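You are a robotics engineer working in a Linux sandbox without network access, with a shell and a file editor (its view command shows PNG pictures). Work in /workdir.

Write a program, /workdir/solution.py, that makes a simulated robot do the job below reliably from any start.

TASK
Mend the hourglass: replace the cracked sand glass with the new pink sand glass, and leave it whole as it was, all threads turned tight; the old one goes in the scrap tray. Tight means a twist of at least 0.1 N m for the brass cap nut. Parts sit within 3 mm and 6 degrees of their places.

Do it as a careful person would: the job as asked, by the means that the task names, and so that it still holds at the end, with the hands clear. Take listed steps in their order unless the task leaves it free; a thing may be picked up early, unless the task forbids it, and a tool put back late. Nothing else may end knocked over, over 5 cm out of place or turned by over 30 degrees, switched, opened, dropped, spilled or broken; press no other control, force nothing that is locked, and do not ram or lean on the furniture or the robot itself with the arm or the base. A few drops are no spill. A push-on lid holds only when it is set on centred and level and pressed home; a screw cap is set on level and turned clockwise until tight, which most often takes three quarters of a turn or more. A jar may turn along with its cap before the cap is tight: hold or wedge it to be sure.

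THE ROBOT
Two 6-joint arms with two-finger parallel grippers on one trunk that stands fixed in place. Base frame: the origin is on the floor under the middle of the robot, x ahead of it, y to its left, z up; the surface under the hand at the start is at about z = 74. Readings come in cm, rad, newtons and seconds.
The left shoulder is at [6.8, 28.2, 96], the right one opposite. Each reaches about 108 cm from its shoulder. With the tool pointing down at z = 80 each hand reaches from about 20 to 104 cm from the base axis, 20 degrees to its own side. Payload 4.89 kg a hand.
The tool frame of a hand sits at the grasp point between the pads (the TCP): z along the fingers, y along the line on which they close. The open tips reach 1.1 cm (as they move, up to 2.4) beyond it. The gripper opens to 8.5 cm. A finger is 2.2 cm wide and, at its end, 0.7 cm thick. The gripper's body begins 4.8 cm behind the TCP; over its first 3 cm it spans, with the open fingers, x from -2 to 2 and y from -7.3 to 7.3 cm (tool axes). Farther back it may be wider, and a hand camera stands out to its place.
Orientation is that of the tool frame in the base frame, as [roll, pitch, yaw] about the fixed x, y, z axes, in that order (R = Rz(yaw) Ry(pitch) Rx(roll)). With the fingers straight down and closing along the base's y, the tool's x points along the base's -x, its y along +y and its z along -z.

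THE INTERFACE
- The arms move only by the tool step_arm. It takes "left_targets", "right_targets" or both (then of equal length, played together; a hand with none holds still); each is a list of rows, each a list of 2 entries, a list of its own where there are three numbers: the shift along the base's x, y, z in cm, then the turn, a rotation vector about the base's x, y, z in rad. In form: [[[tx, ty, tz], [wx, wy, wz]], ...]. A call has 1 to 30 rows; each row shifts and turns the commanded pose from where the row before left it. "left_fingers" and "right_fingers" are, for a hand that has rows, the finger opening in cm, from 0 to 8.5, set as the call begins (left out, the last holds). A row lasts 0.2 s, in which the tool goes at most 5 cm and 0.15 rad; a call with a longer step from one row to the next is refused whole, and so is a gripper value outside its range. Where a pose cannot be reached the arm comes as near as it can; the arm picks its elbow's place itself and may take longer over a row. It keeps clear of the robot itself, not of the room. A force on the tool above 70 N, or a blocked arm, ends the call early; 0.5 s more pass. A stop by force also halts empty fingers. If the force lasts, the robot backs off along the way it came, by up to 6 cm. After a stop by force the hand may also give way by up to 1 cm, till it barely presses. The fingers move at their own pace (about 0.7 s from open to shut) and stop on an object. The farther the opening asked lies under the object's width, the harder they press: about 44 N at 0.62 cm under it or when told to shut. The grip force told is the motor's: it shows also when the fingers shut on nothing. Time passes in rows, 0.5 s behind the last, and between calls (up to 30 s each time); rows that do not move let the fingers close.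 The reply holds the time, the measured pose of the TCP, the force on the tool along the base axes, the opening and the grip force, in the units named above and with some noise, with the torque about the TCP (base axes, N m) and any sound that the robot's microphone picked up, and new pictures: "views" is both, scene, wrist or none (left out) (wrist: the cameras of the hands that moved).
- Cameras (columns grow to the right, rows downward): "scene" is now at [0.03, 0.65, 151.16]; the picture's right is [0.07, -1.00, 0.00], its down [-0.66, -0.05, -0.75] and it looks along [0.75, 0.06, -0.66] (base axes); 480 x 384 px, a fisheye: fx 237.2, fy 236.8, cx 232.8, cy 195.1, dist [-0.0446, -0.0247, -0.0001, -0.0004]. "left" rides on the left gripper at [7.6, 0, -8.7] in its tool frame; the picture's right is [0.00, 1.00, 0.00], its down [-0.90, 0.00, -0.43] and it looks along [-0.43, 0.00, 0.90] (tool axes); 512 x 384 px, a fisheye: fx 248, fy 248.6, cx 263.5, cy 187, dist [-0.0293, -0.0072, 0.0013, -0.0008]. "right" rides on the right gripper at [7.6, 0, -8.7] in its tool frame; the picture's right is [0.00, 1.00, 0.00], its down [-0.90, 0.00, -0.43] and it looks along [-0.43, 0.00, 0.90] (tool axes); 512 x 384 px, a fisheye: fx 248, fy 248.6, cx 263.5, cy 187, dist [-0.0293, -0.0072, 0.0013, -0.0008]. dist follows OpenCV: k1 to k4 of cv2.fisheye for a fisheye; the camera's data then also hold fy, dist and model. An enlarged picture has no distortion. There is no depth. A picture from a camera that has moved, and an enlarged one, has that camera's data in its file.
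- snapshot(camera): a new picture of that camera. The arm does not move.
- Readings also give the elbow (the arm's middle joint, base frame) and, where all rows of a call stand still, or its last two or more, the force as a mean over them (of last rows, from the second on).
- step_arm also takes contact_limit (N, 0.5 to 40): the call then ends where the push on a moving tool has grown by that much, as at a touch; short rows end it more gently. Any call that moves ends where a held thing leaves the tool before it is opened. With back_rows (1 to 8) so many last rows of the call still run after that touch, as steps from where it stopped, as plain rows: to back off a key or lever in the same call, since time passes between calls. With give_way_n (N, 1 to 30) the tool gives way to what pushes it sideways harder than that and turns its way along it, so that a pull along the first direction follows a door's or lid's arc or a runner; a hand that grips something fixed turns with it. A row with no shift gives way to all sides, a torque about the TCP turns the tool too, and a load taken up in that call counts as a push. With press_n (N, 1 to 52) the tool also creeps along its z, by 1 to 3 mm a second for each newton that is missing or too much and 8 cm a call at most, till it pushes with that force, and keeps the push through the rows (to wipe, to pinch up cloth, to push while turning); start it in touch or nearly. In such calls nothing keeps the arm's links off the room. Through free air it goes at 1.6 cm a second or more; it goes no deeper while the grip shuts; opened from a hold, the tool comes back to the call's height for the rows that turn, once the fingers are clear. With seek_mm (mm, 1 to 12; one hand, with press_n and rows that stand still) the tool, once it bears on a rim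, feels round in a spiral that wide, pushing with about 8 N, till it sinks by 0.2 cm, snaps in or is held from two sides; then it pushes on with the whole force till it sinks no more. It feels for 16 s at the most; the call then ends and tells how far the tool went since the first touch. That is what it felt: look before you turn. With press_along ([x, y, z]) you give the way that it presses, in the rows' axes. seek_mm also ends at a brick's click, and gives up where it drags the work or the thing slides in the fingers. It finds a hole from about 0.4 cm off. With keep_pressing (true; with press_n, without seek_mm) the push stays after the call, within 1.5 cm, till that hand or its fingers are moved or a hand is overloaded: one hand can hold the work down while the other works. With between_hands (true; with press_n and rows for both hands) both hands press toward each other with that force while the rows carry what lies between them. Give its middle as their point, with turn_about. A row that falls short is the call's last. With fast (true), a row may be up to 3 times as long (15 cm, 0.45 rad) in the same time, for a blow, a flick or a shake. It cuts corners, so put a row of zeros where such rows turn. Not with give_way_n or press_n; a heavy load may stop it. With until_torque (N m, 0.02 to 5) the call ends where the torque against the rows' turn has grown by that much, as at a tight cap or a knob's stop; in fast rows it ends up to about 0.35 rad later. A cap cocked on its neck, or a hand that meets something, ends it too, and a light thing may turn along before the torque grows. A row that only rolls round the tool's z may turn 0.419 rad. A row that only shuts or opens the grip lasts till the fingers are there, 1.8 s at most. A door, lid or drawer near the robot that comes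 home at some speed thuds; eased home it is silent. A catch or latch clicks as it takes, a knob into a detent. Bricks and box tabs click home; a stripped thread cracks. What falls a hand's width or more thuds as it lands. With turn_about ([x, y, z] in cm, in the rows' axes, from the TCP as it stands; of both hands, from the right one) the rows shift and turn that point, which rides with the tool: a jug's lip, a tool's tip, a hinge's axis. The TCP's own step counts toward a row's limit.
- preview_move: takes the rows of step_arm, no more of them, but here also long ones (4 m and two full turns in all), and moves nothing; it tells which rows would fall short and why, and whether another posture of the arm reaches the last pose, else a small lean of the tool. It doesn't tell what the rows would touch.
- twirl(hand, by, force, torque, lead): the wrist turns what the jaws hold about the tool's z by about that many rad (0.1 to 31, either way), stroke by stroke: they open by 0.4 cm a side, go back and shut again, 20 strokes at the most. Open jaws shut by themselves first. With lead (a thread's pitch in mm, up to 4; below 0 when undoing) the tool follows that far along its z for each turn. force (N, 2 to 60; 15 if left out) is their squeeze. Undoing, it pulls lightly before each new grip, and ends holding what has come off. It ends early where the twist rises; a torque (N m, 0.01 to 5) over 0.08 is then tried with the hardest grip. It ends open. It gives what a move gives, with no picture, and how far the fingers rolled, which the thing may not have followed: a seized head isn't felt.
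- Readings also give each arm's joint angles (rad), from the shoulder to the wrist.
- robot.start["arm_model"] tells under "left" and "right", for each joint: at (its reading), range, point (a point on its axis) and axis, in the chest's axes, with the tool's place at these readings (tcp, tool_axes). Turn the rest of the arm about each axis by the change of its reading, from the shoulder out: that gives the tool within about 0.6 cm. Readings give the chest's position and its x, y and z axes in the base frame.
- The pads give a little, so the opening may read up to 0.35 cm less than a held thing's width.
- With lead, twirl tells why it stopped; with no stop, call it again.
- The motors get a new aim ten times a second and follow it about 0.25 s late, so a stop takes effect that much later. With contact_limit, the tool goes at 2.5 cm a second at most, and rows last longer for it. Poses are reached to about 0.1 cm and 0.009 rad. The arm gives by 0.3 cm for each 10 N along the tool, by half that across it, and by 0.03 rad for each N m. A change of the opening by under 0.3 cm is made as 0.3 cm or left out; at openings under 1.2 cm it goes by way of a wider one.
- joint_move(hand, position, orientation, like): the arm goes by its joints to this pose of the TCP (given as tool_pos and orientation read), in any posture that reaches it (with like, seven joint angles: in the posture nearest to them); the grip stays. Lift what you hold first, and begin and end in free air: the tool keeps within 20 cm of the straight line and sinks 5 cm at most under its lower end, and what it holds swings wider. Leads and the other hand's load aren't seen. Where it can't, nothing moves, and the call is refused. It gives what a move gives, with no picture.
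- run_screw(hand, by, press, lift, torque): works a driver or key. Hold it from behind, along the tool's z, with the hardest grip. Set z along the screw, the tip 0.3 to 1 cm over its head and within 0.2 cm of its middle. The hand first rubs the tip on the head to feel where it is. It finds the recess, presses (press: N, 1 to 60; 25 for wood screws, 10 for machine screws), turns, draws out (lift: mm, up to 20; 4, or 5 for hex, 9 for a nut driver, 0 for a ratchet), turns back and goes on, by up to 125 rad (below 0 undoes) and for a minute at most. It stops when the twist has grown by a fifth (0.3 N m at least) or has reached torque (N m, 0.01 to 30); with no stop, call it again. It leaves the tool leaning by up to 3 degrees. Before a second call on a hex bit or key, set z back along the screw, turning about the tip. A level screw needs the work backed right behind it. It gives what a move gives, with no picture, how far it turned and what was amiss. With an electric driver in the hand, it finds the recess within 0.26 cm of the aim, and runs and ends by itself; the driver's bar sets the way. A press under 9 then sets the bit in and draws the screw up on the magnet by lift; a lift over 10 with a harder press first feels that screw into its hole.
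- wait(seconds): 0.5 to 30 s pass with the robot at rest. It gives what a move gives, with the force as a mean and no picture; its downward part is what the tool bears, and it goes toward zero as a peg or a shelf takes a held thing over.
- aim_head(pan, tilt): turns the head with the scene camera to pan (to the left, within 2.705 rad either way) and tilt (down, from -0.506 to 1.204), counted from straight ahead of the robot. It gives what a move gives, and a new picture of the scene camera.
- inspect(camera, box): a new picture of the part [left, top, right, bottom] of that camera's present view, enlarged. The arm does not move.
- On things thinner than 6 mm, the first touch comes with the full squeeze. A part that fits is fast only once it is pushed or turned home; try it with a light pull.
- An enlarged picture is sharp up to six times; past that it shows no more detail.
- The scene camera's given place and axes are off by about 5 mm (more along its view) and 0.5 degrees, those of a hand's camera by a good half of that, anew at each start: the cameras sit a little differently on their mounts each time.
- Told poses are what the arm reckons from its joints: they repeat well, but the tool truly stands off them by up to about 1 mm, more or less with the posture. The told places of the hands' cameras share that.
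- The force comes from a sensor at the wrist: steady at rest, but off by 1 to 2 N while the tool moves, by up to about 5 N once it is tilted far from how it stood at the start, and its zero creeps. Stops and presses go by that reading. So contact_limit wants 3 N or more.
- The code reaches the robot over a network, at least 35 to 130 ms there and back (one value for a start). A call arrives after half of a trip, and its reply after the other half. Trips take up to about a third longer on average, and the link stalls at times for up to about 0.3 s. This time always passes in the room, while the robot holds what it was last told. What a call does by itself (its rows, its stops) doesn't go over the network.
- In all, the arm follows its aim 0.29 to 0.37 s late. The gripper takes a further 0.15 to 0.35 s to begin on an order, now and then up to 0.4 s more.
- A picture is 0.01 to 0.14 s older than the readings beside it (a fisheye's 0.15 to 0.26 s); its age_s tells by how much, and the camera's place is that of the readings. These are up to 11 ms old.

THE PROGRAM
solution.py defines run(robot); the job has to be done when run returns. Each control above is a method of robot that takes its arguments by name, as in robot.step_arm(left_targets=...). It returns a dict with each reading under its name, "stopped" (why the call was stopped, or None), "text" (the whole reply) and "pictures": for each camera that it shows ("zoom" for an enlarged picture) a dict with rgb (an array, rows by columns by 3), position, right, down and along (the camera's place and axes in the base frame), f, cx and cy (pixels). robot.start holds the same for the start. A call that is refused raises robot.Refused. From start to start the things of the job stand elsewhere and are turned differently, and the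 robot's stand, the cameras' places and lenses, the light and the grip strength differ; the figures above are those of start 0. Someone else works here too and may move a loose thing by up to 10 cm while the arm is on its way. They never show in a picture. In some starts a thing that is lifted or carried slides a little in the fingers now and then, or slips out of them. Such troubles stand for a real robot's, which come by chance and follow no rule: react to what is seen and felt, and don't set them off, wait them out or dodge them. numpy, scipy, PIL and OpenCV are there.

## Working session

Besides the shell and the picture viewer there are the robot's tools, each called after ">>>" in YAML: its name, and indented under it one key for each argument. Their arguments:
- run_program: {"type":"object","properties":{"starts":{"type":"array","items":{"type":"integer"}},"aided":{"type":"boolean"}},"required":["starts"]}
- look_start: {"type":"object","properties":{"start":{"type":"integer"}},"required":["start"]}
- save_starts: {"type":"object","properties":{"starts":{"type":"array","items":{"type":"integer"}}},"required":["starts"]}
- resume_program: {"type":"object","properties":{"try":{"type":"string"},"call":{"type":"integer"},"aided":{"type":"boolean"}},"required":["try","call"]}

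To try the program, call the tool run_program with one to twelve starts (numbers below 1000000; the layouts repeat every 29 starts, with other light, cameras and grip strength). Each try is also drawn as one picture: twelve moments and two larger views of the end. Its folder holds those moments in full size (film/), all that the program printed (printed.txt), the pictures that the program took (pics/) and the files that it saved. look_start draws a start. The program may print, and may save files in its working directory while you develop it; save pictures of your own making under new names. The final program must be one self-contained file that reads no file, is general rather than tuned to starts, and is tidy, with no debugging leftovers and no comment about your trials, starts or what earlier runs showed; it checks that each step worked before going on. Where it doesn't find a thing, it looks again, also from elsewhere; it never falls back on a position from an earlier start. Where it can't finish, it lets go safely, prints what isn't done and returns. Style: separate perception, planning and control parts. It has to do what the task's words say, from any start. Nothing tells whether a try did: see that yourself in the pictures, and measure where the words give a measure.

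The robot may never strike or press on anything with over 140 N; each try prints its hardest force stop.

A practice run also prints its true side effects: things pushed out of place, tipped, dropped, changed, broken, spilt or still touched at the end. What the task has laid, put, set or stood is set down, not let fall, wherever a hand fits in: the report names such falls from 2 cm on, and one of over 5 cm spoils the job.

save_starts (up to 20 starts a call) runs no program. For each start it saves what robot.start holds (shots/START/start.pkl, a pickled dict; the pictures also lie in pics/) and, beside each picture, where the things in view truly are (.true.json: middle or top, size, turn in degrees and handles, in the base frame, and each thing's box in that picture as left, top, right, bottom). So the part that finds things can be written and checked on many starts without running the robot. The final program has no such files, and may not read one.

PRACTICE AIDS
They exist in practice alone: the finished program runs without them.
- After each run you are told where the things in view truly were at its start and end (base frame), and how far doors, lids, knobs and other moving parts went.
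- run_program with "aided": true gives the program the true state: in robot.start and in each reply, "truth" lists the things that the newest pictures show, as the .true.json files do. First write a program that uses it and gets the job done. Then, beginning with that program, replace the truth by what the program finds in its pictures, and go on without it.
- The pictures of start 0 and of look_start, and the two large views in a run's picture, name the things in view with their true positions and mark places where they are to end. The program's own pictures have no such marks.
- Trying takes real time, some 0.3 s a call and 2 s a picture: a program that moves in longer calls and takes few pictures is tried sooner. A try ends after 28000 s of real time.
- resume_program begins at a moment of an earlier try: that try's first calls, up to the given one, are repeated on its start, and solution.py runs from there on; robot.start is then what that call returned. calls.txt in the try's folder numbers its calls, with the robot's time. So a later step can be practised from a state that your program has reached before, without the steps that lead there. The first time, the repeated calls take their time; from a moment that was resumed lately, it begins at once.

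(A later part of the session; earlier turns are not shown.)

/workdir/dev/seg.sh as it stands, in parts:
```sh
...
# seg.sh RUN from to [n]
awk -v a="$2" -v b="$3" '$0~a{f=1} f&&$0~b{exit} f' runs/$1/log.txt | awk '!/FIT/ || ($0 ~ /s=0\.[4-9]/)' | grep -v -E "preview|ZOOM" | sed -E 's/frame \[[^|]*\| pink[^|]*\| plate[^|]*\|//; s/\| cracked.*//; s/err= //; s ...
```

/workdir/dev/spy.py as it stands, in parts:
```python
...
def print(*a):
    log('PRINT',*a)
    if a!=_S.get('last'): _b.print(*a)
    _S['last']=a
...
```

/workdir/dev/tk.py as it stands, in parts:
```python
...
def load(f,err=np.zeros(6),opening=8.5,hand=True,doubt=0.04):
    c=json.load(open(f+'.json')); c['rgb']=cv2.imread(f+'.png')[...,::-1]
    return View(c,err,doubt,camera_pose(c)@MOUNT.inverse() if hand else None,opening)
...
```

```bash
cd /workdir && awk '/^\[552\]/{f=1} f' runs/055_start158/log.txt | awk '!/FIT/ || ($0 ~ /s=0\.[4-9]/)' | grep -v -E "preview|ZOOM" | sed -E 's/\| pink[^|]*\|/|/; s/\| plate[^|]*\|/|/; s/\| cracked.*//; s/err= //; s/stopped in row/row/' | cut -c1-190 | head -100
```

```text
[552] twist_to.regrip.wind l t=943.8 p=[68.3, 7.1, 92.9] tilt=[-3. -3.] q6=1.504 F=[0.2, 1.2, -0.4] Mz=-0.01 w=3.19 g=0.1  
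   T frame [63.7, 7.7, 82.5] -97.0 0 | nut [68.3, 7.1, 91.2] 169.0 0 | nut [66.4, 30.5, 75.0] -164.0 0 
   FIT nut [68.43  7.11 90.19] yaw 0.0 tilt 0.0 d=[ 0.08 -0.02 -0.01] s=0.45 w=3.19 nut:0.45
[555] regrip.settle.go l t=945.8 p=[68.41, 7.08, 92.89] tilt=[-3. -3.] q6=1.503 F=[0.3, 1.4, -0.2] Mz=-0.01 w=3.19 g=0.0  
[556] twist_to.rise.go l t=946.7 p=[68.46, 7.07, 93.18] tilt=[-3. -3.] q6=1.503 F=[0.3, 1.4, -0.6] Mz=-0.02 w=3.19 g=0.1  
[560] twist_to.close_on.set_fingers l t=951.3 p=[68.42, 7.09, 93.18] tilt=[-2. -1.] q6=1.501 F=[-2.1, 2.3, -0.3] Mz=-0.03 w=2.04 g=43.8  
[561] twist_to.rise.go l t=952.2 p=[68.39, 7.1, 93.19] tilt=[-1. -2.] q6=1.501 F=[-2.8, 2.8, 9.4] Mz=-0.04 w=2.04 g=43.8  
[563] tt.twist_to.swing l t=959.9 p=[68.36, 7.1, 93.14] tilt=[6. 1.] q6=1.173 F=[-1.4, 1.3, -0.6] Mz=-0.03 w=2.04 g=43.2 STOP row 19 (left hand): the torque grew by the amount asked; the com
[564] tt.twist_to.swing l t=960.8 p=[68.4, 7.1, 93.14] tilt=[5. 3.] q6=1.147 F=[-2.1, 1.4, -0.8] Mz=0.03 w=2.04 g=44.1  
[565] tt.twist_to.set_fingers l t=962.1 p=[68.38, 7.11, 93.14] tilt=[6. 1.] q6=1.147 F=[0.2, 0.9, -1.0] Mz=-0.02 w=3.19 g=0.0  
   TWIST 0.08 0.08
[566] twist_to.regrip.wind l t=963.1 p=[68.39, 7.1, 93.14] tilt=[3. 4.] q6=1.499 F=[0.2, 0.8, -0.8] Mz=-0.03 w=3.19 g=0.0  
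   T frame [63.8, 7.9, 82.5] -99.0 0 | nut [68.4, 7.1, 91.2] 154.0 0 | nut [66.4, 30.5, 75.0] -164.0 0 
   FIT nut [68.52  7.1  90.19] yaw 0.0 tilt 0.0 d=[ 0.08 -0.   -0.01] s=0.47 w=3.19 nut:0.47
[569] regrip.settle.go l t=965.1 p=[68.54, 7.09, 92.92] tilt=[3. 4.] q6=1.499 F=[0.0, 1.0, -0.4] Mz=-0.02 w=3.19 g=0.0  
[570] twist_to.rise.go l t=966.0 p=[68.51, 7.09, 93.14] tilt=[5. 3.] q6=1.499 F=[0.1, 0.7, -0.6] Mz=-0.02 w=3.19 g=0.0  
[574] twist_to.close_on.set_fingers l t=970.7 p=[68.49, 7.11, 93.14] tilt=[ 2. -5.] q6=1.494 F=[-2.5, 0.9, -0.4] Mz=-0.04 w=2.08 g=43.7  
[575] twist_to.rise.go l t=971.5 p=[68.53, 7.1, 93.14] tilt=[-2. -3.] q6=1.494 F=[-3.5, 1.4, 7.8] Mz=-0.05 w=2.08 g=44.4  
[577] tt.twist_to.swing l t=982.0 p=[68.62, 7.14, 93.12] tilt=[-1. -2.] q6=1.087 F=[-0.6, 0.6, 0.5] Mz=-0.07 w=2.08 g=43.4 STOP row 23 (left hand): the torque grew by the amount asked; the c
[578] tt.twist_to.swing l t=982.9 p=[68.62, 7.14, 93.12] tilt=[-0. -3.] q6=1.068 F=[0.2, 1.0, -0.2] Mz=0.18 w=2.08 g=43.8  
[579] tt.twist_to.set_fingers l t=984.2 p=[68.62, 7.14, 93.12] tilt=[-0. -3.] q6=1.058 F=[0.3, 1.2, -0.3] Mz=-0.02 w=3.19 g=0.1  
   TWIST 0.22 0.22
[580] put_nut_on.rise.go l t=985.9 p=[68.64, 7.13, 97.11] tilt=[-0. -3.] q6=1.058 F=[-0.2, 0.8, -0.7] Mz=-0.03 w=3.19 g=0.0  
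[581] travel.cross.go l t=987.8 p=[68.51, 7.14, 96.91] tilt=[-0.  6.] q6=0.323 F=[-0.1, 0.3, -0.8] Mz=0.0 w=3.19 g=0.0  
   T frame [64.1, 8.6, 82.5] -108.0 0 | nut [68.6, 7.1, 91.2] 130.0 0 | nut [66.4, 30.5, 75.0] -164.0 0 | nut [61.4, 26.1, 75.0] -159.0 0 
   FIT base [64.29  8.64 73.99] yaw -18.8 tilt 0.0 d=[-0.01  0.03 -0.01] s=0.46 w=3.19 knob:0.40 nut0:0.50 plate:0.65 stud1:0.17 stud2:0.34
   FIT base [64.3   8.65 73.99] yaw -19.4 tilt 0.0 d=[-0.09 -0.32 -0.01] s=0.45 w=3.19 knob:0.36 nut0:0.49 plate:0.71 stud1:0.09 stud2:0.32
   FIT base [64.61  8.93 73.97] yaw -18.2 tilt 1.7 d=[ 0.31  0.32 -0.03] s=0.55 w=3.19 knob:0.27 nut0:0.60 plate:0.74 stud1:0.54 stud2:0.49
   FIT base [64.67  8.93 73.97] yaw -18.2 tilt 1.9 d=[ 0.01  0.23 -0.03] s=0.56 w=3.19 knob:0.25 nut0:0.59 plate:0.75 stud1:0.55 stud2:0.52
   FIT base [64.61  8.96 73.96] yaw -18.2 tilt 1.7 d=[ 0.22 -0.01 -0.04] s=0.56 w=3.19 knob:0.27 nut0:0.60 plate:0.74 stud1:0.54 stud2:0.49
[584] travel.cross.go l t=1002.4 p=[68.71, 7.09, 97.01] tilt=[-2. -5.] q6=0.319 F=[0.1, 0.9, -0.3] Mz=0.0 w=3.19 g=0.0  
   T frame [64.1, 8.6, 82.5] -108.0 0 | nut [68.6, 7.1, 91.2] 130.0 0 | nut [66.4, 30.5, 75.0] -164.0 0 | nut [61.4, 26.1, 75.0] -159.0 0 
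   FIT base [64.66  8.95 73.97] yaw -18.2 tilt 1.9 d=[-0.01  0.03 -0.  ] s=0.53 w=3.19 knob:0.23 nut0:0.57 plate:0.73 stud1:0.52 stud2:0.46
   T frame [64.1, 8.6, 82.5] -108.0 0 | nut [68.6, 7.1, 91.2] 130.0 0 | nut [66.4, 30.5, 75.0] -164.0 0 
   NUTHEIGHT None
[588] travel.cross.go l t=1004.8 p=[69.14, 7.47, 96.96] tilt=[-0.  4.] q6=0.316 F=[-0.3, 0.8, 0.1] Mz=-0.02 w=3.19 g=0.1  
   T frame [64.1, 8.6, 82.5] -108.0 0 | nut [68.6, 7.1, 91.2] 130.0 0 | nut [66.4, 30.5, 75.0] -164.0 0 | nut [61.4, 26.1, 75.0] -159.0 0 
   FIT base [64.34  8.63 74.01] yaw -17.4 tilt 0.0 d=[-0.33 -0.32  0.01] s=0.45 w=3.19 knob:0.40 plate:0.75 stud0:0.04 stud1:0.45 stud2:0.29
   FIT base [64.34  8.63 74.01] yaw -17.4 tilt 0.0 d=[0.03 0.03 0.01] s=0.46 w=3.19 knob:0.40 plate:0.76 stud0:0.04 stud1:0.44 stud2:0.33
   FIT base [64.34  8.63 74.  ] yaw -17.2 tilt 0.0 d=[ 0.03 -0.32  0.  ] s=0.45 w=3.19 knob:0.37 plate:0.75 stud0:0.06 stud1:0.47 stud2:0.29
   FIT base [64.46  8.71 74.01] yaw -17.4 tilt 0.6 d=[0.15 0.11 0.01] s=0.48 w=3.19 knob:0.42 plate:0.80 stud0:0.03 stud1:0.47 stud2:0.34
   FIT base [64.5   8.73 74.01] yaw -17.4 tilt 0.8 d=[-0.16  0.04  0.01] s=0.48 w=3.19 knob:0.42 plate:0.79 stud0:0.03 stud1:0.48 stud2:0.35
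   FIT base [64.47  8.76 74.01] yaw -17.4 tilt 0.7 d=[ 0.16 -0.2   0.01] s=0.48 w=3.19 knob:0.43 plate:0.79 stud0:0.03 stud1:0.47 stud2:0.35
   T frame [64.1, 8.6, 82.5] -108.0 0 | nut [68.6, 7.1, 91.2] 130.0 0 | nut [66.4, 30.5, 75.0] -164.0 0 
   NUTHEIGHT None
[592] travel.cross.go l t=1018.4 p=[69.13, 7.48, 98.99] tilt=[-0.  4.] q6=0.316 F=[0.1, 0.8, -0.8] Mz=-0.04 w=3.19 g=0.1  
[593] travel.cross.go l t=1020.5 p=[61.21, 11.81, 109.94] tilt=[ 1. -2.] q6=-0.218 F=[-0.1, 1.1, -0.6] Mz=-0.01 w=8.52 g=0.0  
   T frame [64.1, 8.6, 82.5] -108.0 0 | nut [68.6, 7.1, 91.2] 130.0 0 | nut [66.4, 30.5, 75.0] -164.0 0 | nut [61.4, 26.1, 75.0] -159.0 0 
   FIT nut [68.68  7.15 90.2 ] yaw -18.2 tilt 0.0 d=[-0.18  0.2  -0.  ] s=0.58 w=8.52 nut:0.58
   FIT nut [68.85  7.05 92.2 ] yaw 161.8 tilt 180.0 d=[-0.01  0.09 -0.  ] s=0.50 w=8.52 nut:0.50
   T frame [64.1, 8.6, 82.5] -108.0 0 | nut [68.6, 7.1, 91.2] 130.0 0 | nut [66.4, 30.5, 75.0] -164.0 0 
   FIT nut [68.69  7.17 90.2 ] yaw -18.2 tilt 0.0 d=[ 0.01  0.02 -0.  ] s=0.56 w=8.52 nut:0.56
   FIT nut [68.69  7.17 90.2 ] yaw -18.2 tilt 0.0 d=[-0.01  0.   -0.  ] s=0.56 w=8.52 nut:0.56
   FIT nut [68.72  7.17 90.18] yaw -18.2 tilt 0.5 d=[ 0.01  0.   -0.02] s=0.57 w=8.52 nut:0.57
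[598] travel.cross.go l t=1027.0 p=[68.75, 7.14, 99.06] tilt=[3. 0.] q6=-0.183 F=[-0.5, 0.8, -0.3] Mz=0.0 w=3.17 g=0.0  
[599] find.travel.go l t=1028.3 p=[68.67, 7.24, 97.46] tilt=[-7.  2.] q6=-0.194 F=[0.2, 0.5, -0.7] Mz=0.01 w=3.17 g=0.1  
   T frame [64.1, 8.6, 82.5] -108.0 0 | nut [68.6, 7.1, 91.2] 130.0 0 | nut [66.4, 30.5, 75.0] -164.0 0 
   FIT nut [68.68  7.14 90.2 ] yaw -18.2 tilt 0.0 d=[-0.01 -0.03 -0.  ] s=0.59 w=3.17 nut:0.59
   FIT nut [68.68  7.14 90.2 ] yaw -18.2 tilt 0.0 d=[ 0.01  0.01 -0.  ] s=0.59 w=3.17 nut:0.59
   FIT nut [68.69  7.14 90.19] yaw -18.2 tilt 0.2 d=[ 0.02  0.   -0.01] s=0.60 w=3.17 nut:0.60
[603] pick_up.take.go l t=1036.0 p=[68.63, 7.14, 97.46] tilt=[3. 0.] q6=-0.183 F=[-0.1, 0.6, -0.8] Mz=-0.01 w=3.17 g=0.1  
[604] pick_up.take.go l t=1038.7 p=[68.69, 7.14, 92.91] tilt=[3. 0.] q6=-0.192 F=[0.0, 0.9, 0.1] Mz=-0.01 w=3.17 g=0.0  
[605] take.close_on.set_fingers l t=1040.0 p=[68.72, 7.17, 92.91] tilt=[3. 0.] q6=-0.192 F=[0.4, 1.2, 0.3] Mz=-0.01 w=2.04 g=13.4  
[606] pick_up.rise.go l t=1041.3 p=[68.67, 7.18, 93.6] tilt=[3. 0.] q6=-0.192 F=[-0.6, 1.0, -8.5] Mz=-0.04 w=2.04 g=12.4  
   T frame [64.7, 8.4, 82.9] -108.0 4 | nut [68.6, 7.1, 91.9] 131.0 4 | nut [66.4, 30.5, 75.0] -164.0 0 
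   FIT nut [68.75  7.08 90.86] yaw -18.2 tilt 4.3 d=[ 0.12 -0.08 -0.03] s=0.47 w=2.04 nut:0.47
   FIT nut [68.75  7.08 90.86] yaw -18.2 tilt 4.3 d=[ 0.12 -0.08 -0.03] s=0.47 w=2.04 nut:0.47
   HOLD cap nut shift [-0.03 -0.03  0.03] turn [-0.72 -4.31 -0.  ] at [-0.01 -0.07  1.57]
[609] travel.cross.go l t=1043.5 p=[68.68, 7.14, 95.16] tilt=[4. 2.] q6=-0.192 F=[0.4, 1.3, -8.5] Mz=-0.03 w=2.04 g=13.8  
[610] travel.cross.go l t=1047.4 p=[67.54, 37.46, 95.08] tilt=[-79. -22.] q6=-0.223 F=[0.7, -2.3, -4.3] Mz=0.07 w=2.23 g=24.6  
[611] set_down.travel.go l t=1048.5 p=[67.59, 37.41, 95.1] tilt=[-77. -24.] q6=-0.22 F=[0.8, -1.8, -5.0] Mz=0.09 w=2.23 g=25.1 STOP row 2 (left hand): the force on the tool changed by as muc
TB travel < set_down < park < take_nut_off < put_nut_on < st
PRINT Trouble in 'screw nut 1 tight': something is in the hand's way.
== STEP screw nut 1 tight 1048.5
   T frame [66.4, 32.2, 84.2] -70.0 30 | nut [67.4, 37.3, 92.7] 175.0 30 | nut [65.1, 34.8, 75.0] -147.0 0 
   HOLD cap nut shift [-0.15  0.13  0.93] turn [  2.44 -23.34   1.57] at [-0.16  0.05  2.5 ]
[614] travel.cross.go l t=1051.8 p=[68.88, 37.85, 94.72] tilt=[-131.   -7.] q6=-0.208 F=[0.8, -1.7, 2.5] Mz=0.04 w=2.33 g=27.9 STOP row 4 (left hand): the force on the tool passed its limit 
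TB play < go < cross < travel < set_down < park < mend_hold < start_nut < put_nut_on < st
PRINT Trouble in 'screw nut 1 tight': the left arm was stopped (row 4 (left hand): the force on the tool passed its limit at 93 N (the readings are from after the stop); the commanded pose i
== STEP screw nut 1 tight 1051.8
   T frame [67.2, 32.5, 84.2] -65.0 27 | nut [68.7, 37.7, 92.5] 178.0 27 | nut [65.1, 34.8, 75.0] -147.0 0 
[617] lay_aside.rise.go l t=1055.7 p=[68.83, 37.89, 95.59] tilt=[-134.    1.] q6=-0.208 F=[0.6, 0.6, -7.3] Mz=0.05 w=2.08 g=16.2  
[618] travel.cross.go l t=1057.2 p=[70.56, 38.48, 93.59] tilt=[-50.  15.] q6=-0.202 F=[1.8, 1.9, -3.0] Mz=0.02 w=2.04 g=15.1 STOP row 5 (left hand): the force on the tool passed its limit at
TB play < go < cross < travel < lay_aside < check_hold < ch < fetch < start_nut < put_nut_on < st
PRINT Trouble in 'screw nut 1 tight': the left arm was stopped (row 5 (left hand): the force on the tool passed its limit at 102 N (the readings are from after the stop); the commanded pose 
== STEP screw nut 1 tight 1057.2
   T frame [69.2, 35.0, 83.1] -43.0 7 | nut [71.3, 38.4, 92.1] -165.0 7 | nut [63.3, 36.9, 75.0] -116.0 0 
[621] lay_aside.rise.go l t=1060.2 p=[70.54, 38.55, 94.57] tilt=[-53.  16.] q6=-0.202 F=[0.0, 0.2, -9.0] Mz=-0.03 w=2.08 g=16.1  
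[622] travel.cross.go l t=1061.5 p=[71.52, 39.27, 93.94] tilt=[15. 48.] q6=-0.199 F=[-0.3, 2.7, -1.3] Mz=0.0 w=1.99 g=15.2 STOP row 4 (left hand): the force on the tool passed its limit at 1
TB play < go < cross < travel < lay_aside < check_hold < ch < fetch < start_nut < put_nut_on < st
PRINT Trouble in 'screw nut 1 tight': the left arm was stopped (row 4 (left hand): the force on the tool passed its limit at 106 N (the readings are from after the stop); the commanded pose 
== STEP screw nut 1 tight 1061.5
   T frame [70.6, 36.2, 83.3] -43.0 9 | nut [72.5, 39.3, 92.6] -166.0 9 | nut [63.3, 36.9, 75.0] -116.0 0 
[625] lay_aside.rise.go l t=1064.6 p=[71.46, 39.26, 94.68] tilt=[-0. 50.] q6=-0.197 F=[0.0, 0.4, -9.0] Mz=-0.03 w=2.08 g=13.3  
[626] travel.cross.go l t=1065.9 p=[72.13, 39.76, 94.22] tilt=[73. 69.] q6=-0.183 F=[0.6, 3.0, -0.8] Mz=0.01 w=1.99 g=12.9 STOP row 4 (left hand): the force on the tool passed its limit at 1
TB play < go < cross < travel < lay_aside < check_hold < ch < fetch < start_nut < put_nut_on < st
PRINT Trouble in 'screw nut 1 tight': the left arm was stopped (row 4 (left hand): the force on the tool passed its limit at 106 N (the readings are from after the stop); the commanded pose 
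== STEP screw nut 1 tight 1065.9
   T frame [71.3, 37.0, 83.6] -43.0 9 | nut [73.3, 39.8, 92.9] -166.0 9 | nut [63.3, 36.9, 75.0] -116.0 0 
[629] lay_aside.rise.go l t=1068.8 p=[72.04, 39.8, 94.88] tilt=[58. 71.] q6=-0.183 F=[0.3, 0.5, -9.9] Mz=-0.03 w=2.04 g=13.6  
```

```bash
cd /workdir && ls runs/055_start163/pics | grep zoom.png | sort -n | awk -F_ '{print $1}' | while read k; do python3 - <<E
import json
c=json.load(open('runs/055_start163/pics/${k}_zoom.json'))
if c['position'][2]>140: print($((10#$k)),end=' ')
E
done
```

```text
5 435 967 971 975 979 983 987 991 995 
```

```bash
cd /workdir && wc -l src/*.py && cat src/h_job.py
```

```text
   99 src/a_geometry.py
  110 src/b_shapes.py
  158 src/c_vision.py
  410 src/d_finding.py
  181 src/e_planning.py
  172 src/f_control.py
  424 src/g_skills.py
  324 src/h_job.py
 1878 total


# ---------------------------------------------------------------------------
# The job
# ---------------------------------------------------------------------------

AXIS_DOUBT = np.array([0.1, 0.1, 0.0, 0.0, 0.0, 0.0])
STROKE = 5.6            # of the wrist, between two grips
PRESS = 0.46            # the arm gives this much under about 8 N
SEATED = 0.08           # N m
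TIGHT = (0.22, 0.2, 0.18, 0.17, 0.16, 0.15, 0.14, 0.14, 0.13, 0.13)     # N m, all well over the 0.1 that is asked
FAINT = 0.2             # a fit that will do for a nut in the shade of the fingers
ATTEMPTS = 8


class Mending(Workshop):
    """The steps of the job. Each starts from what is known of the scene, so that it can be tried again."""

    def __init__(self, robot):
        super().__init__(robot)
        self.work_place = self.home = self.carrier = None

    # Before and after

    def survey(self):
        scene = self.scene
        for hand in (self.left, self.right):
            hand.go(REST[hand.name], 4.0, OPEN)
        for shift in ([0, 0, 0], [8, 0, 0], [5, 15, 0], [5, -15, 0]):
            centre = at_height(TABLE_MIDDLE + shift, scene.board_level)
            view = self.head.look(centre, TABLE_RADIUS)
            fits = {part: spot(view, part, centre, 32.0, [scene.board_level]) for part in scene.loose()}
            scene.tray = spot_tray(view, centre, TABLE_RADIUS)
            if all(fits.values()) and scene.tray:
                break
        else:
            raise Trouble("the hourglass, the pink glass and the tray are not all to be seen")
        for part, fit in fits.items():
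            part.rest_at(fit.pose, [scene.board_level])
        scene.table = bare_table(view, TABLE_MIDDLE, TABLE_RADIUS)
        self.carrier = min(self.left, self.right, key=lambda hand: span(scene.frame.pose.place - hand.root))

    def choose_work_place(self):
        """A bare spot near the hourglass in easy reach of both arms, whose height a fingertip then feels."""
        scene, hand = self.scene, self.left
        place = free_spot(scene.table, scene.frame.pose.place, scene.frame.radius + 3.5,
                          [(part.pose.place, 18.0) for part in scene.loose()] + self.bad_spots,
                          [(self.left.root, EASY_REACH), (self.right.root, EASY_REACH)])
        over = Pose(place + UP * (FINGER_REACH + 2.0), FINGERS_DOWN)
        self.travel(hand, over, 1.5)
        if not hand.go(over.shifted(UP * -4.0), 0.14, touch=4):
            self.bad_spots.append((place, 5.0))
            raise Trouble("the table is not where it should be")
        scene.set_table_level(hand.pose.place[2] - FINGER_REACH)
        self.work_place = at_height(place, scene.table_level)
        hand.rise(3.0)

    def bring_hourglass_near(self):
        """Where it stands, no arm can come down upright on all three nuts."""
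        hand, frame = self.carrier, self.scene.frame
        if not hand.calibrated:
            self.calibrate(hand)
            self.home = frame.pose
        self.fetch(hand, frame)
        self.set_down(hand, Pose(self.work_place), hand.pose.axes)

    def put_hourglass_back(self):
        hand, scene = self.carrier, self.scene
        if not hand.part:
            scene.tray = self.look_for_tray()
        place = clear_of(self.home.place, scene.tray.place, span(TRAY_SIZE) / 2 + scene.frame.radius + 0.5)
        self.fetch(hand, scene.frame, place)
        self.set_down(hand, Pose(place, self.home.axes), hand.pose.axes, keyed=True)

    # The nuts

    def look_at_nut(self, nut):
        """From over its stud. Returns how high the nut is over its seat, or None if it is not there."""
        hand, scene, last = self.left, self.scene, nut.pose
        self.find(hand, scene.frame,
                  lambda frame: grasp(NUT_GRIP, scene.seat(nut, frame), FINGERS_DOWN).shifted(UP * 4.0), NUT_GRIP.open)
        nut.pose = seat = scene.seat(nut)
        raised = nut_height(self.view_of(hand, nut, 1.0), nut, seat)
        if raised is None:
            nut.pose = last if nut.state == ASTRAY else seat
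        else:
            nut.pose = seat.shifted(UP * (raised if raised > 0.1 else 0.0))
        scene.note(nut, ASTRAY if raised is None else MOUNTED)
        return raised

    def come_onto_nut(self, nut, roll):
        """Goes down round a nut on its stud, with the wrist wound to a roll. Returns whether it is there."""
        hand = self.left
        if nut.state in (RESTING, HELD) or self.look_at_nut(nut) is None:
            return False
        hand.wind(roll)
        if hand.go(grasp(NUT_GRIP, nut.pose, levelled(hand.pose.axes)), 0.5, touch=4):
            raise Trouble("the fingers came down on the nut")
        return True

    def regrip(self, nut, roll):
        """Opens the fingers, winds the wrist to a roll and moves onto the nut, which drags the frame along a little."""
        hand = self.left
        if hand.opening < NUT_GRIP.open - 0.3:
            hand.set_fingers(NUT_GRIP.open)
        if abs(roll - hand.roll) > 0.05:
            hand.wind(roll)
        view = self.view_of(hand, nut)
        fit = track(view, nut) or spot(view, nut, nut.pose.place, 0.8, [nut.pose.place[2]]) or track(view, nut, FAINT)
        if not fit:
            raise Trouble("the nut is not between the fingers")
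        frame = self.scene.frame
        frame.pose = frame.pose.shifted(at_height(fit.pose.place - self.scene.seat(nut).place, 0.0))
        nut.rest_at(fit.pose)
        hand.settle(grasp(NUT_GRIP, nut.pose, levelled(hand.pose.axes)))

    def stroke(self, nut, angle, **options):
        """Turns the gripped nut clockwise, following its thread. Returns whether the twist rose."""
        start = self.left.roll
        stopped = self.left.swing(angle, -PITCH * angle / TURN, **options)
        nut.pose = nut.pose.shifted(-UP * PITCH * (self.left.roll - start) / TURN)
        return stopped

    def turns_home(self, nut):
        """The angle that is left between a nut and its seat."""
        return (nut.pose.place[2] - self.scene.seat(nut).place[2]) / PITCH * TURN

    def unscrew(self, nut):
        """With the fingers round a nut, undoes it until it yields to a light pull."""
        hand = self.left
        views = [self.view_of(hand, nut)]
        hand.wind(STROKE / 2)
        calibrate(views + [self.view_of(hand, nut)], nut, AXIS_DOUBT)
        for count in range(12):
            self.regrip(nut, STROKE / 2)
            if count == 0:
                self.close_on(hand, nut, NUT_GRIP, hardest=True)
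                self.stroke(nut, -0.6, pace=0.1)
            self.close_on(hand, nut, NUT_GRIP)
            self.stroke(nut, -STROKE / 2 - hand.roll)
            if self.turns_home(nut) > THREAD / PITCH * TURN:
                nut.pose = Pose(at_height(nut.pose.place, self.scene.seat(nut).place[2] + THREAD))
                start = hand.pose
                if not hand.rise(0.5, 0.05, touch=3):
                    nut.pose = nut.pose.shifted(hand.pose.place - start.place)
                    break
        else:
            raise Trouble("a nut does not come off")
        self.note_taken(hand, nut)
        hand.rise(1.6, 0.5)
        hand.wind(0.0)
        self.check_hold(hand)

    def take_nut_off(self, nut):
        scene = self.scene
        if self.come_onto_nut(nut, STROKE / 2 - np.pi):
            self.unscrew(nut)
        else:
            self.fetch(self.left, nut)
        self.park(self.left, scene.frame.pose.place + [3.0, 32.0 - 6.7 * scene.nuts.index(nut), 0.0])

    def start_nut(self, nut):
        """Sets a nut on its stud and gives it half a turn, after which a light pull must not lift it."""
        hand = self.left
        self.fetch(hand, nut)
        self.mend_hold(hand)
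        for _ in range(3):
            self.insert(hand, THREAD, THREAD + 0.7, 4.0)
            nut.pose = Pose(at_height((hand.pose @ hand.hold).place, self.scene.seat(nut).place[2] + THREAD))
            hand.rise(-0.08)
            self.stroke(nut, STROKE / 2 - hand.roll, about=nut.pose.place)
            if hand.rise(0.6, 0.05, touch=3):
                break
            hand.rise(2.0)
        else:
            raise Trouble("a nut does not catch its thread")
        hand.part = None
        self.scene.note(nut, MOUNTED)
        hand.set_fingers(NUT_GRIP.open)
        hand.settle(grasp(NUT_GRIP, nut.pose, levelled(hand.pose.axes)))

    def twist_to(self, nut, aim):
        """Turns a nut slowly through one knurl, or until its twist has reached an aim. Returns the twist reached.

        The hand presses down, so that the frame does not turn along on the table.
        """
        hand = self.left
        self.regrip(nut, -1.5)
        hand.rise(PRESS / 2)
        idle = hand.felt_twist(3)
        self.close_on(hand, nut, NUT_GRIP, hardest=True)
        hand.rise(-PRESS)
        if hand.swing(0.56, pace=0.019, until_torque=max(0.03, aim + idle - hand.felt_twist(1))):
            hand.swing(0.03)
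            reached = aim
        else:
            reached = hand.felt_twist(3) - idle
        hand.set_fingers(NUT_GRIP.open)
        return reached

    def tighten(self, nut):
        """If a nut bears on the plate, turns it as tight as the fingers can. Returns whether that is tight enough."""
        best = self.twist_to(nut, SEATED)
        for aim in TIGHT if best >= SEATED else ():
            if best < aim:
                best = max(best, self.twist_to(nut, aim))
        return best >= min(TIGHT)

    def put_nut_on(self, nut):
        hand = self.left
        if not self.come_onto_nut(nut, -STROKE / 2):
            self.start_nut(nut)
        for _ in range(14):
            self.regrip(nut, -STROKE / 2)
            self.close_on(hand, nut, NUT_GRIP)
            left = max(self.turns_home(nut), 0.0)
            stopped = self.stroke(nut, min(left + 1.0, STROKE), pace=0.15 if left < STROKE + 1.5 else 0.41,
                                  until_torque=0.06)
            nut.pose = nut.pose.shifted(UP * max(-self.turns_home(nut), 0.0) * PITCH / TURN)
            if (stopped or left + 1.0 < STROKE) and self.tighten(nut):
                break
        else:
            raise Trouble("a nut does not get tight")
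        hand.rise(4.0)
        raised = self.look_at_nut(nut)
        if raised is None or raised > 0.22:
            self.take_nut_off(nut)
            raise Trouble("a nut has not come down on the plate")

    # The plate

    def take_plate_off(self):
        self.take_out(self.right, self.scene.plate)
        self.park(self.right, self.scene.frame.pose.place + [0.0, -20.0, 0.0])

    def put_plate_on(self):
        hand, plate = self.right, self.scene.plate
        self.take_out(hand, plate)
        self.mend_hold(hand)
        self.insert(hand, 0.0, 2.4, 3.8, aside=8.0)
        self.let_go(hand, MOUNTED)
        self.look_at_frame(hand)

    # The glasses

    def scrap_old_glass(self):
        hand, scene, glass = self.right, self.scene, self.scene.old_glass
        self.take_out(hand, glass)
        for _ in range(3):
            before = scene.tray.place
            axes = pointing(hand.outward(before), GLASS_GRIP.lean)
            vantage = setting(hand.hold, Pose(before + UP * 13.0 - 9.0 * heading(hand.outward(before))), axes)
            self.travel(hand, hand.drawn_in(vantage))
            scene.tray = spot_tray(hand.look(circle(before, 20.0)), before, 24.0) or self.look_for_tray()
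            if span(scene.tray.place - before) < 3.0:
                break
        goal = hand.first_in_reach(setting(hand.hold, Pose(place), axes) for place in tray_spots(scene.tray, hand.root))
        self.set_down(hand, goal @ hand.hold, axes)
        scene.tray = self.look_for_tray()
        if not scene.in_tray(glass.pose.place):
            raise Trouble("the cracked glass is not in the tray")

    def put_new_glass_in(self):
        hand, glass = self.left, self.scene.new_glass
        self.take_out(hand, glass)
        self.mend_hold(hand)
        self.insert(hand, 0.0, 1.3, STUD_TOP - GLASS_SEAT + 1.2)
        self.let_go(hand, MOUNTED, 10.0)
        if not self.is_in_frame(hand, glass) or np.linalg.norm(glass.pose.place - self.scene.seat(glass).place) > 0.45:
            raise Trouble("the pink glass does not sit in its ring")

    # The course of the work

    def steps(self):
        nuts = list(enumerate(self.scene.nuts, 1))
        return [("find the things", self.survey),
                ("choose a place to work", self.choose_work_place),
                ("bring the hourglass near", self.bring_hourglass_near),
                ("check the left camera", self.calibrate, self.left),
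                *((f"take nut {number} off", self.take_nut_off, nut) for number, nut in nuts),
                ("check the right camera", self.calibrate, self.right),
                ("take the end plate off", self.take_plate_off),
                ("put the cracked glass in the tray", self.scrap_old_glass),
                ("put the pink glass in", self.put_new_glass_in),
                ("put the end plate on", self.put_plate_on),
                *((f"screw nut {number} tight", self.put_nut_on, nut) for number, nut in nuts),
                ("put the hourglass back", self.put_hourglass_back),
                ("clear the hands", self.clear_hands)]

    def free_fingers(self):
        """Opens fingers that carry nothing, so that they can rise from whatever is between them."""
        for hand in (self.left, self.right):
            if not hand.part and hand.opening < GLASS_GRIP.open - 0.3:
                hand.set_fingers(3.6 if hand.opening < 3.9 else GLASS_GRIP.open)

    def clear_hands(self):
        for hand in sorted((self.left, self.right), key=lambda hand: hand.part is None):
            if hand.part:
                self.lay_aside(hand)
            self.withdraw(hand)

    def attempt(self, name, step, *arguments):
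        """Runs a step until it works, from a new look each time. Returns whether it did."""
        for count in range(ATTEMPTS):
            try:
                if count:
                    self.free_fingers()
                step(*arguments)
                return True
            except (Trouble, ArithmeticError, ValueError, cv2.error) as trouble:
                print(f"Trouble in '{name}': {trouble}.")
        return False


def run(robot):
    job = Mending(robot)
    steps = job.steps()
    for number, step in enumerate(steps):
        if not job.attempt(*step):
            if number:
                job.attempt("let go safely", job.clear_hands)
            print(f"Not done: {', '.join(name for name, *_ in steps[number:])}.")
            return
    print("The hourglass is mended.")
```

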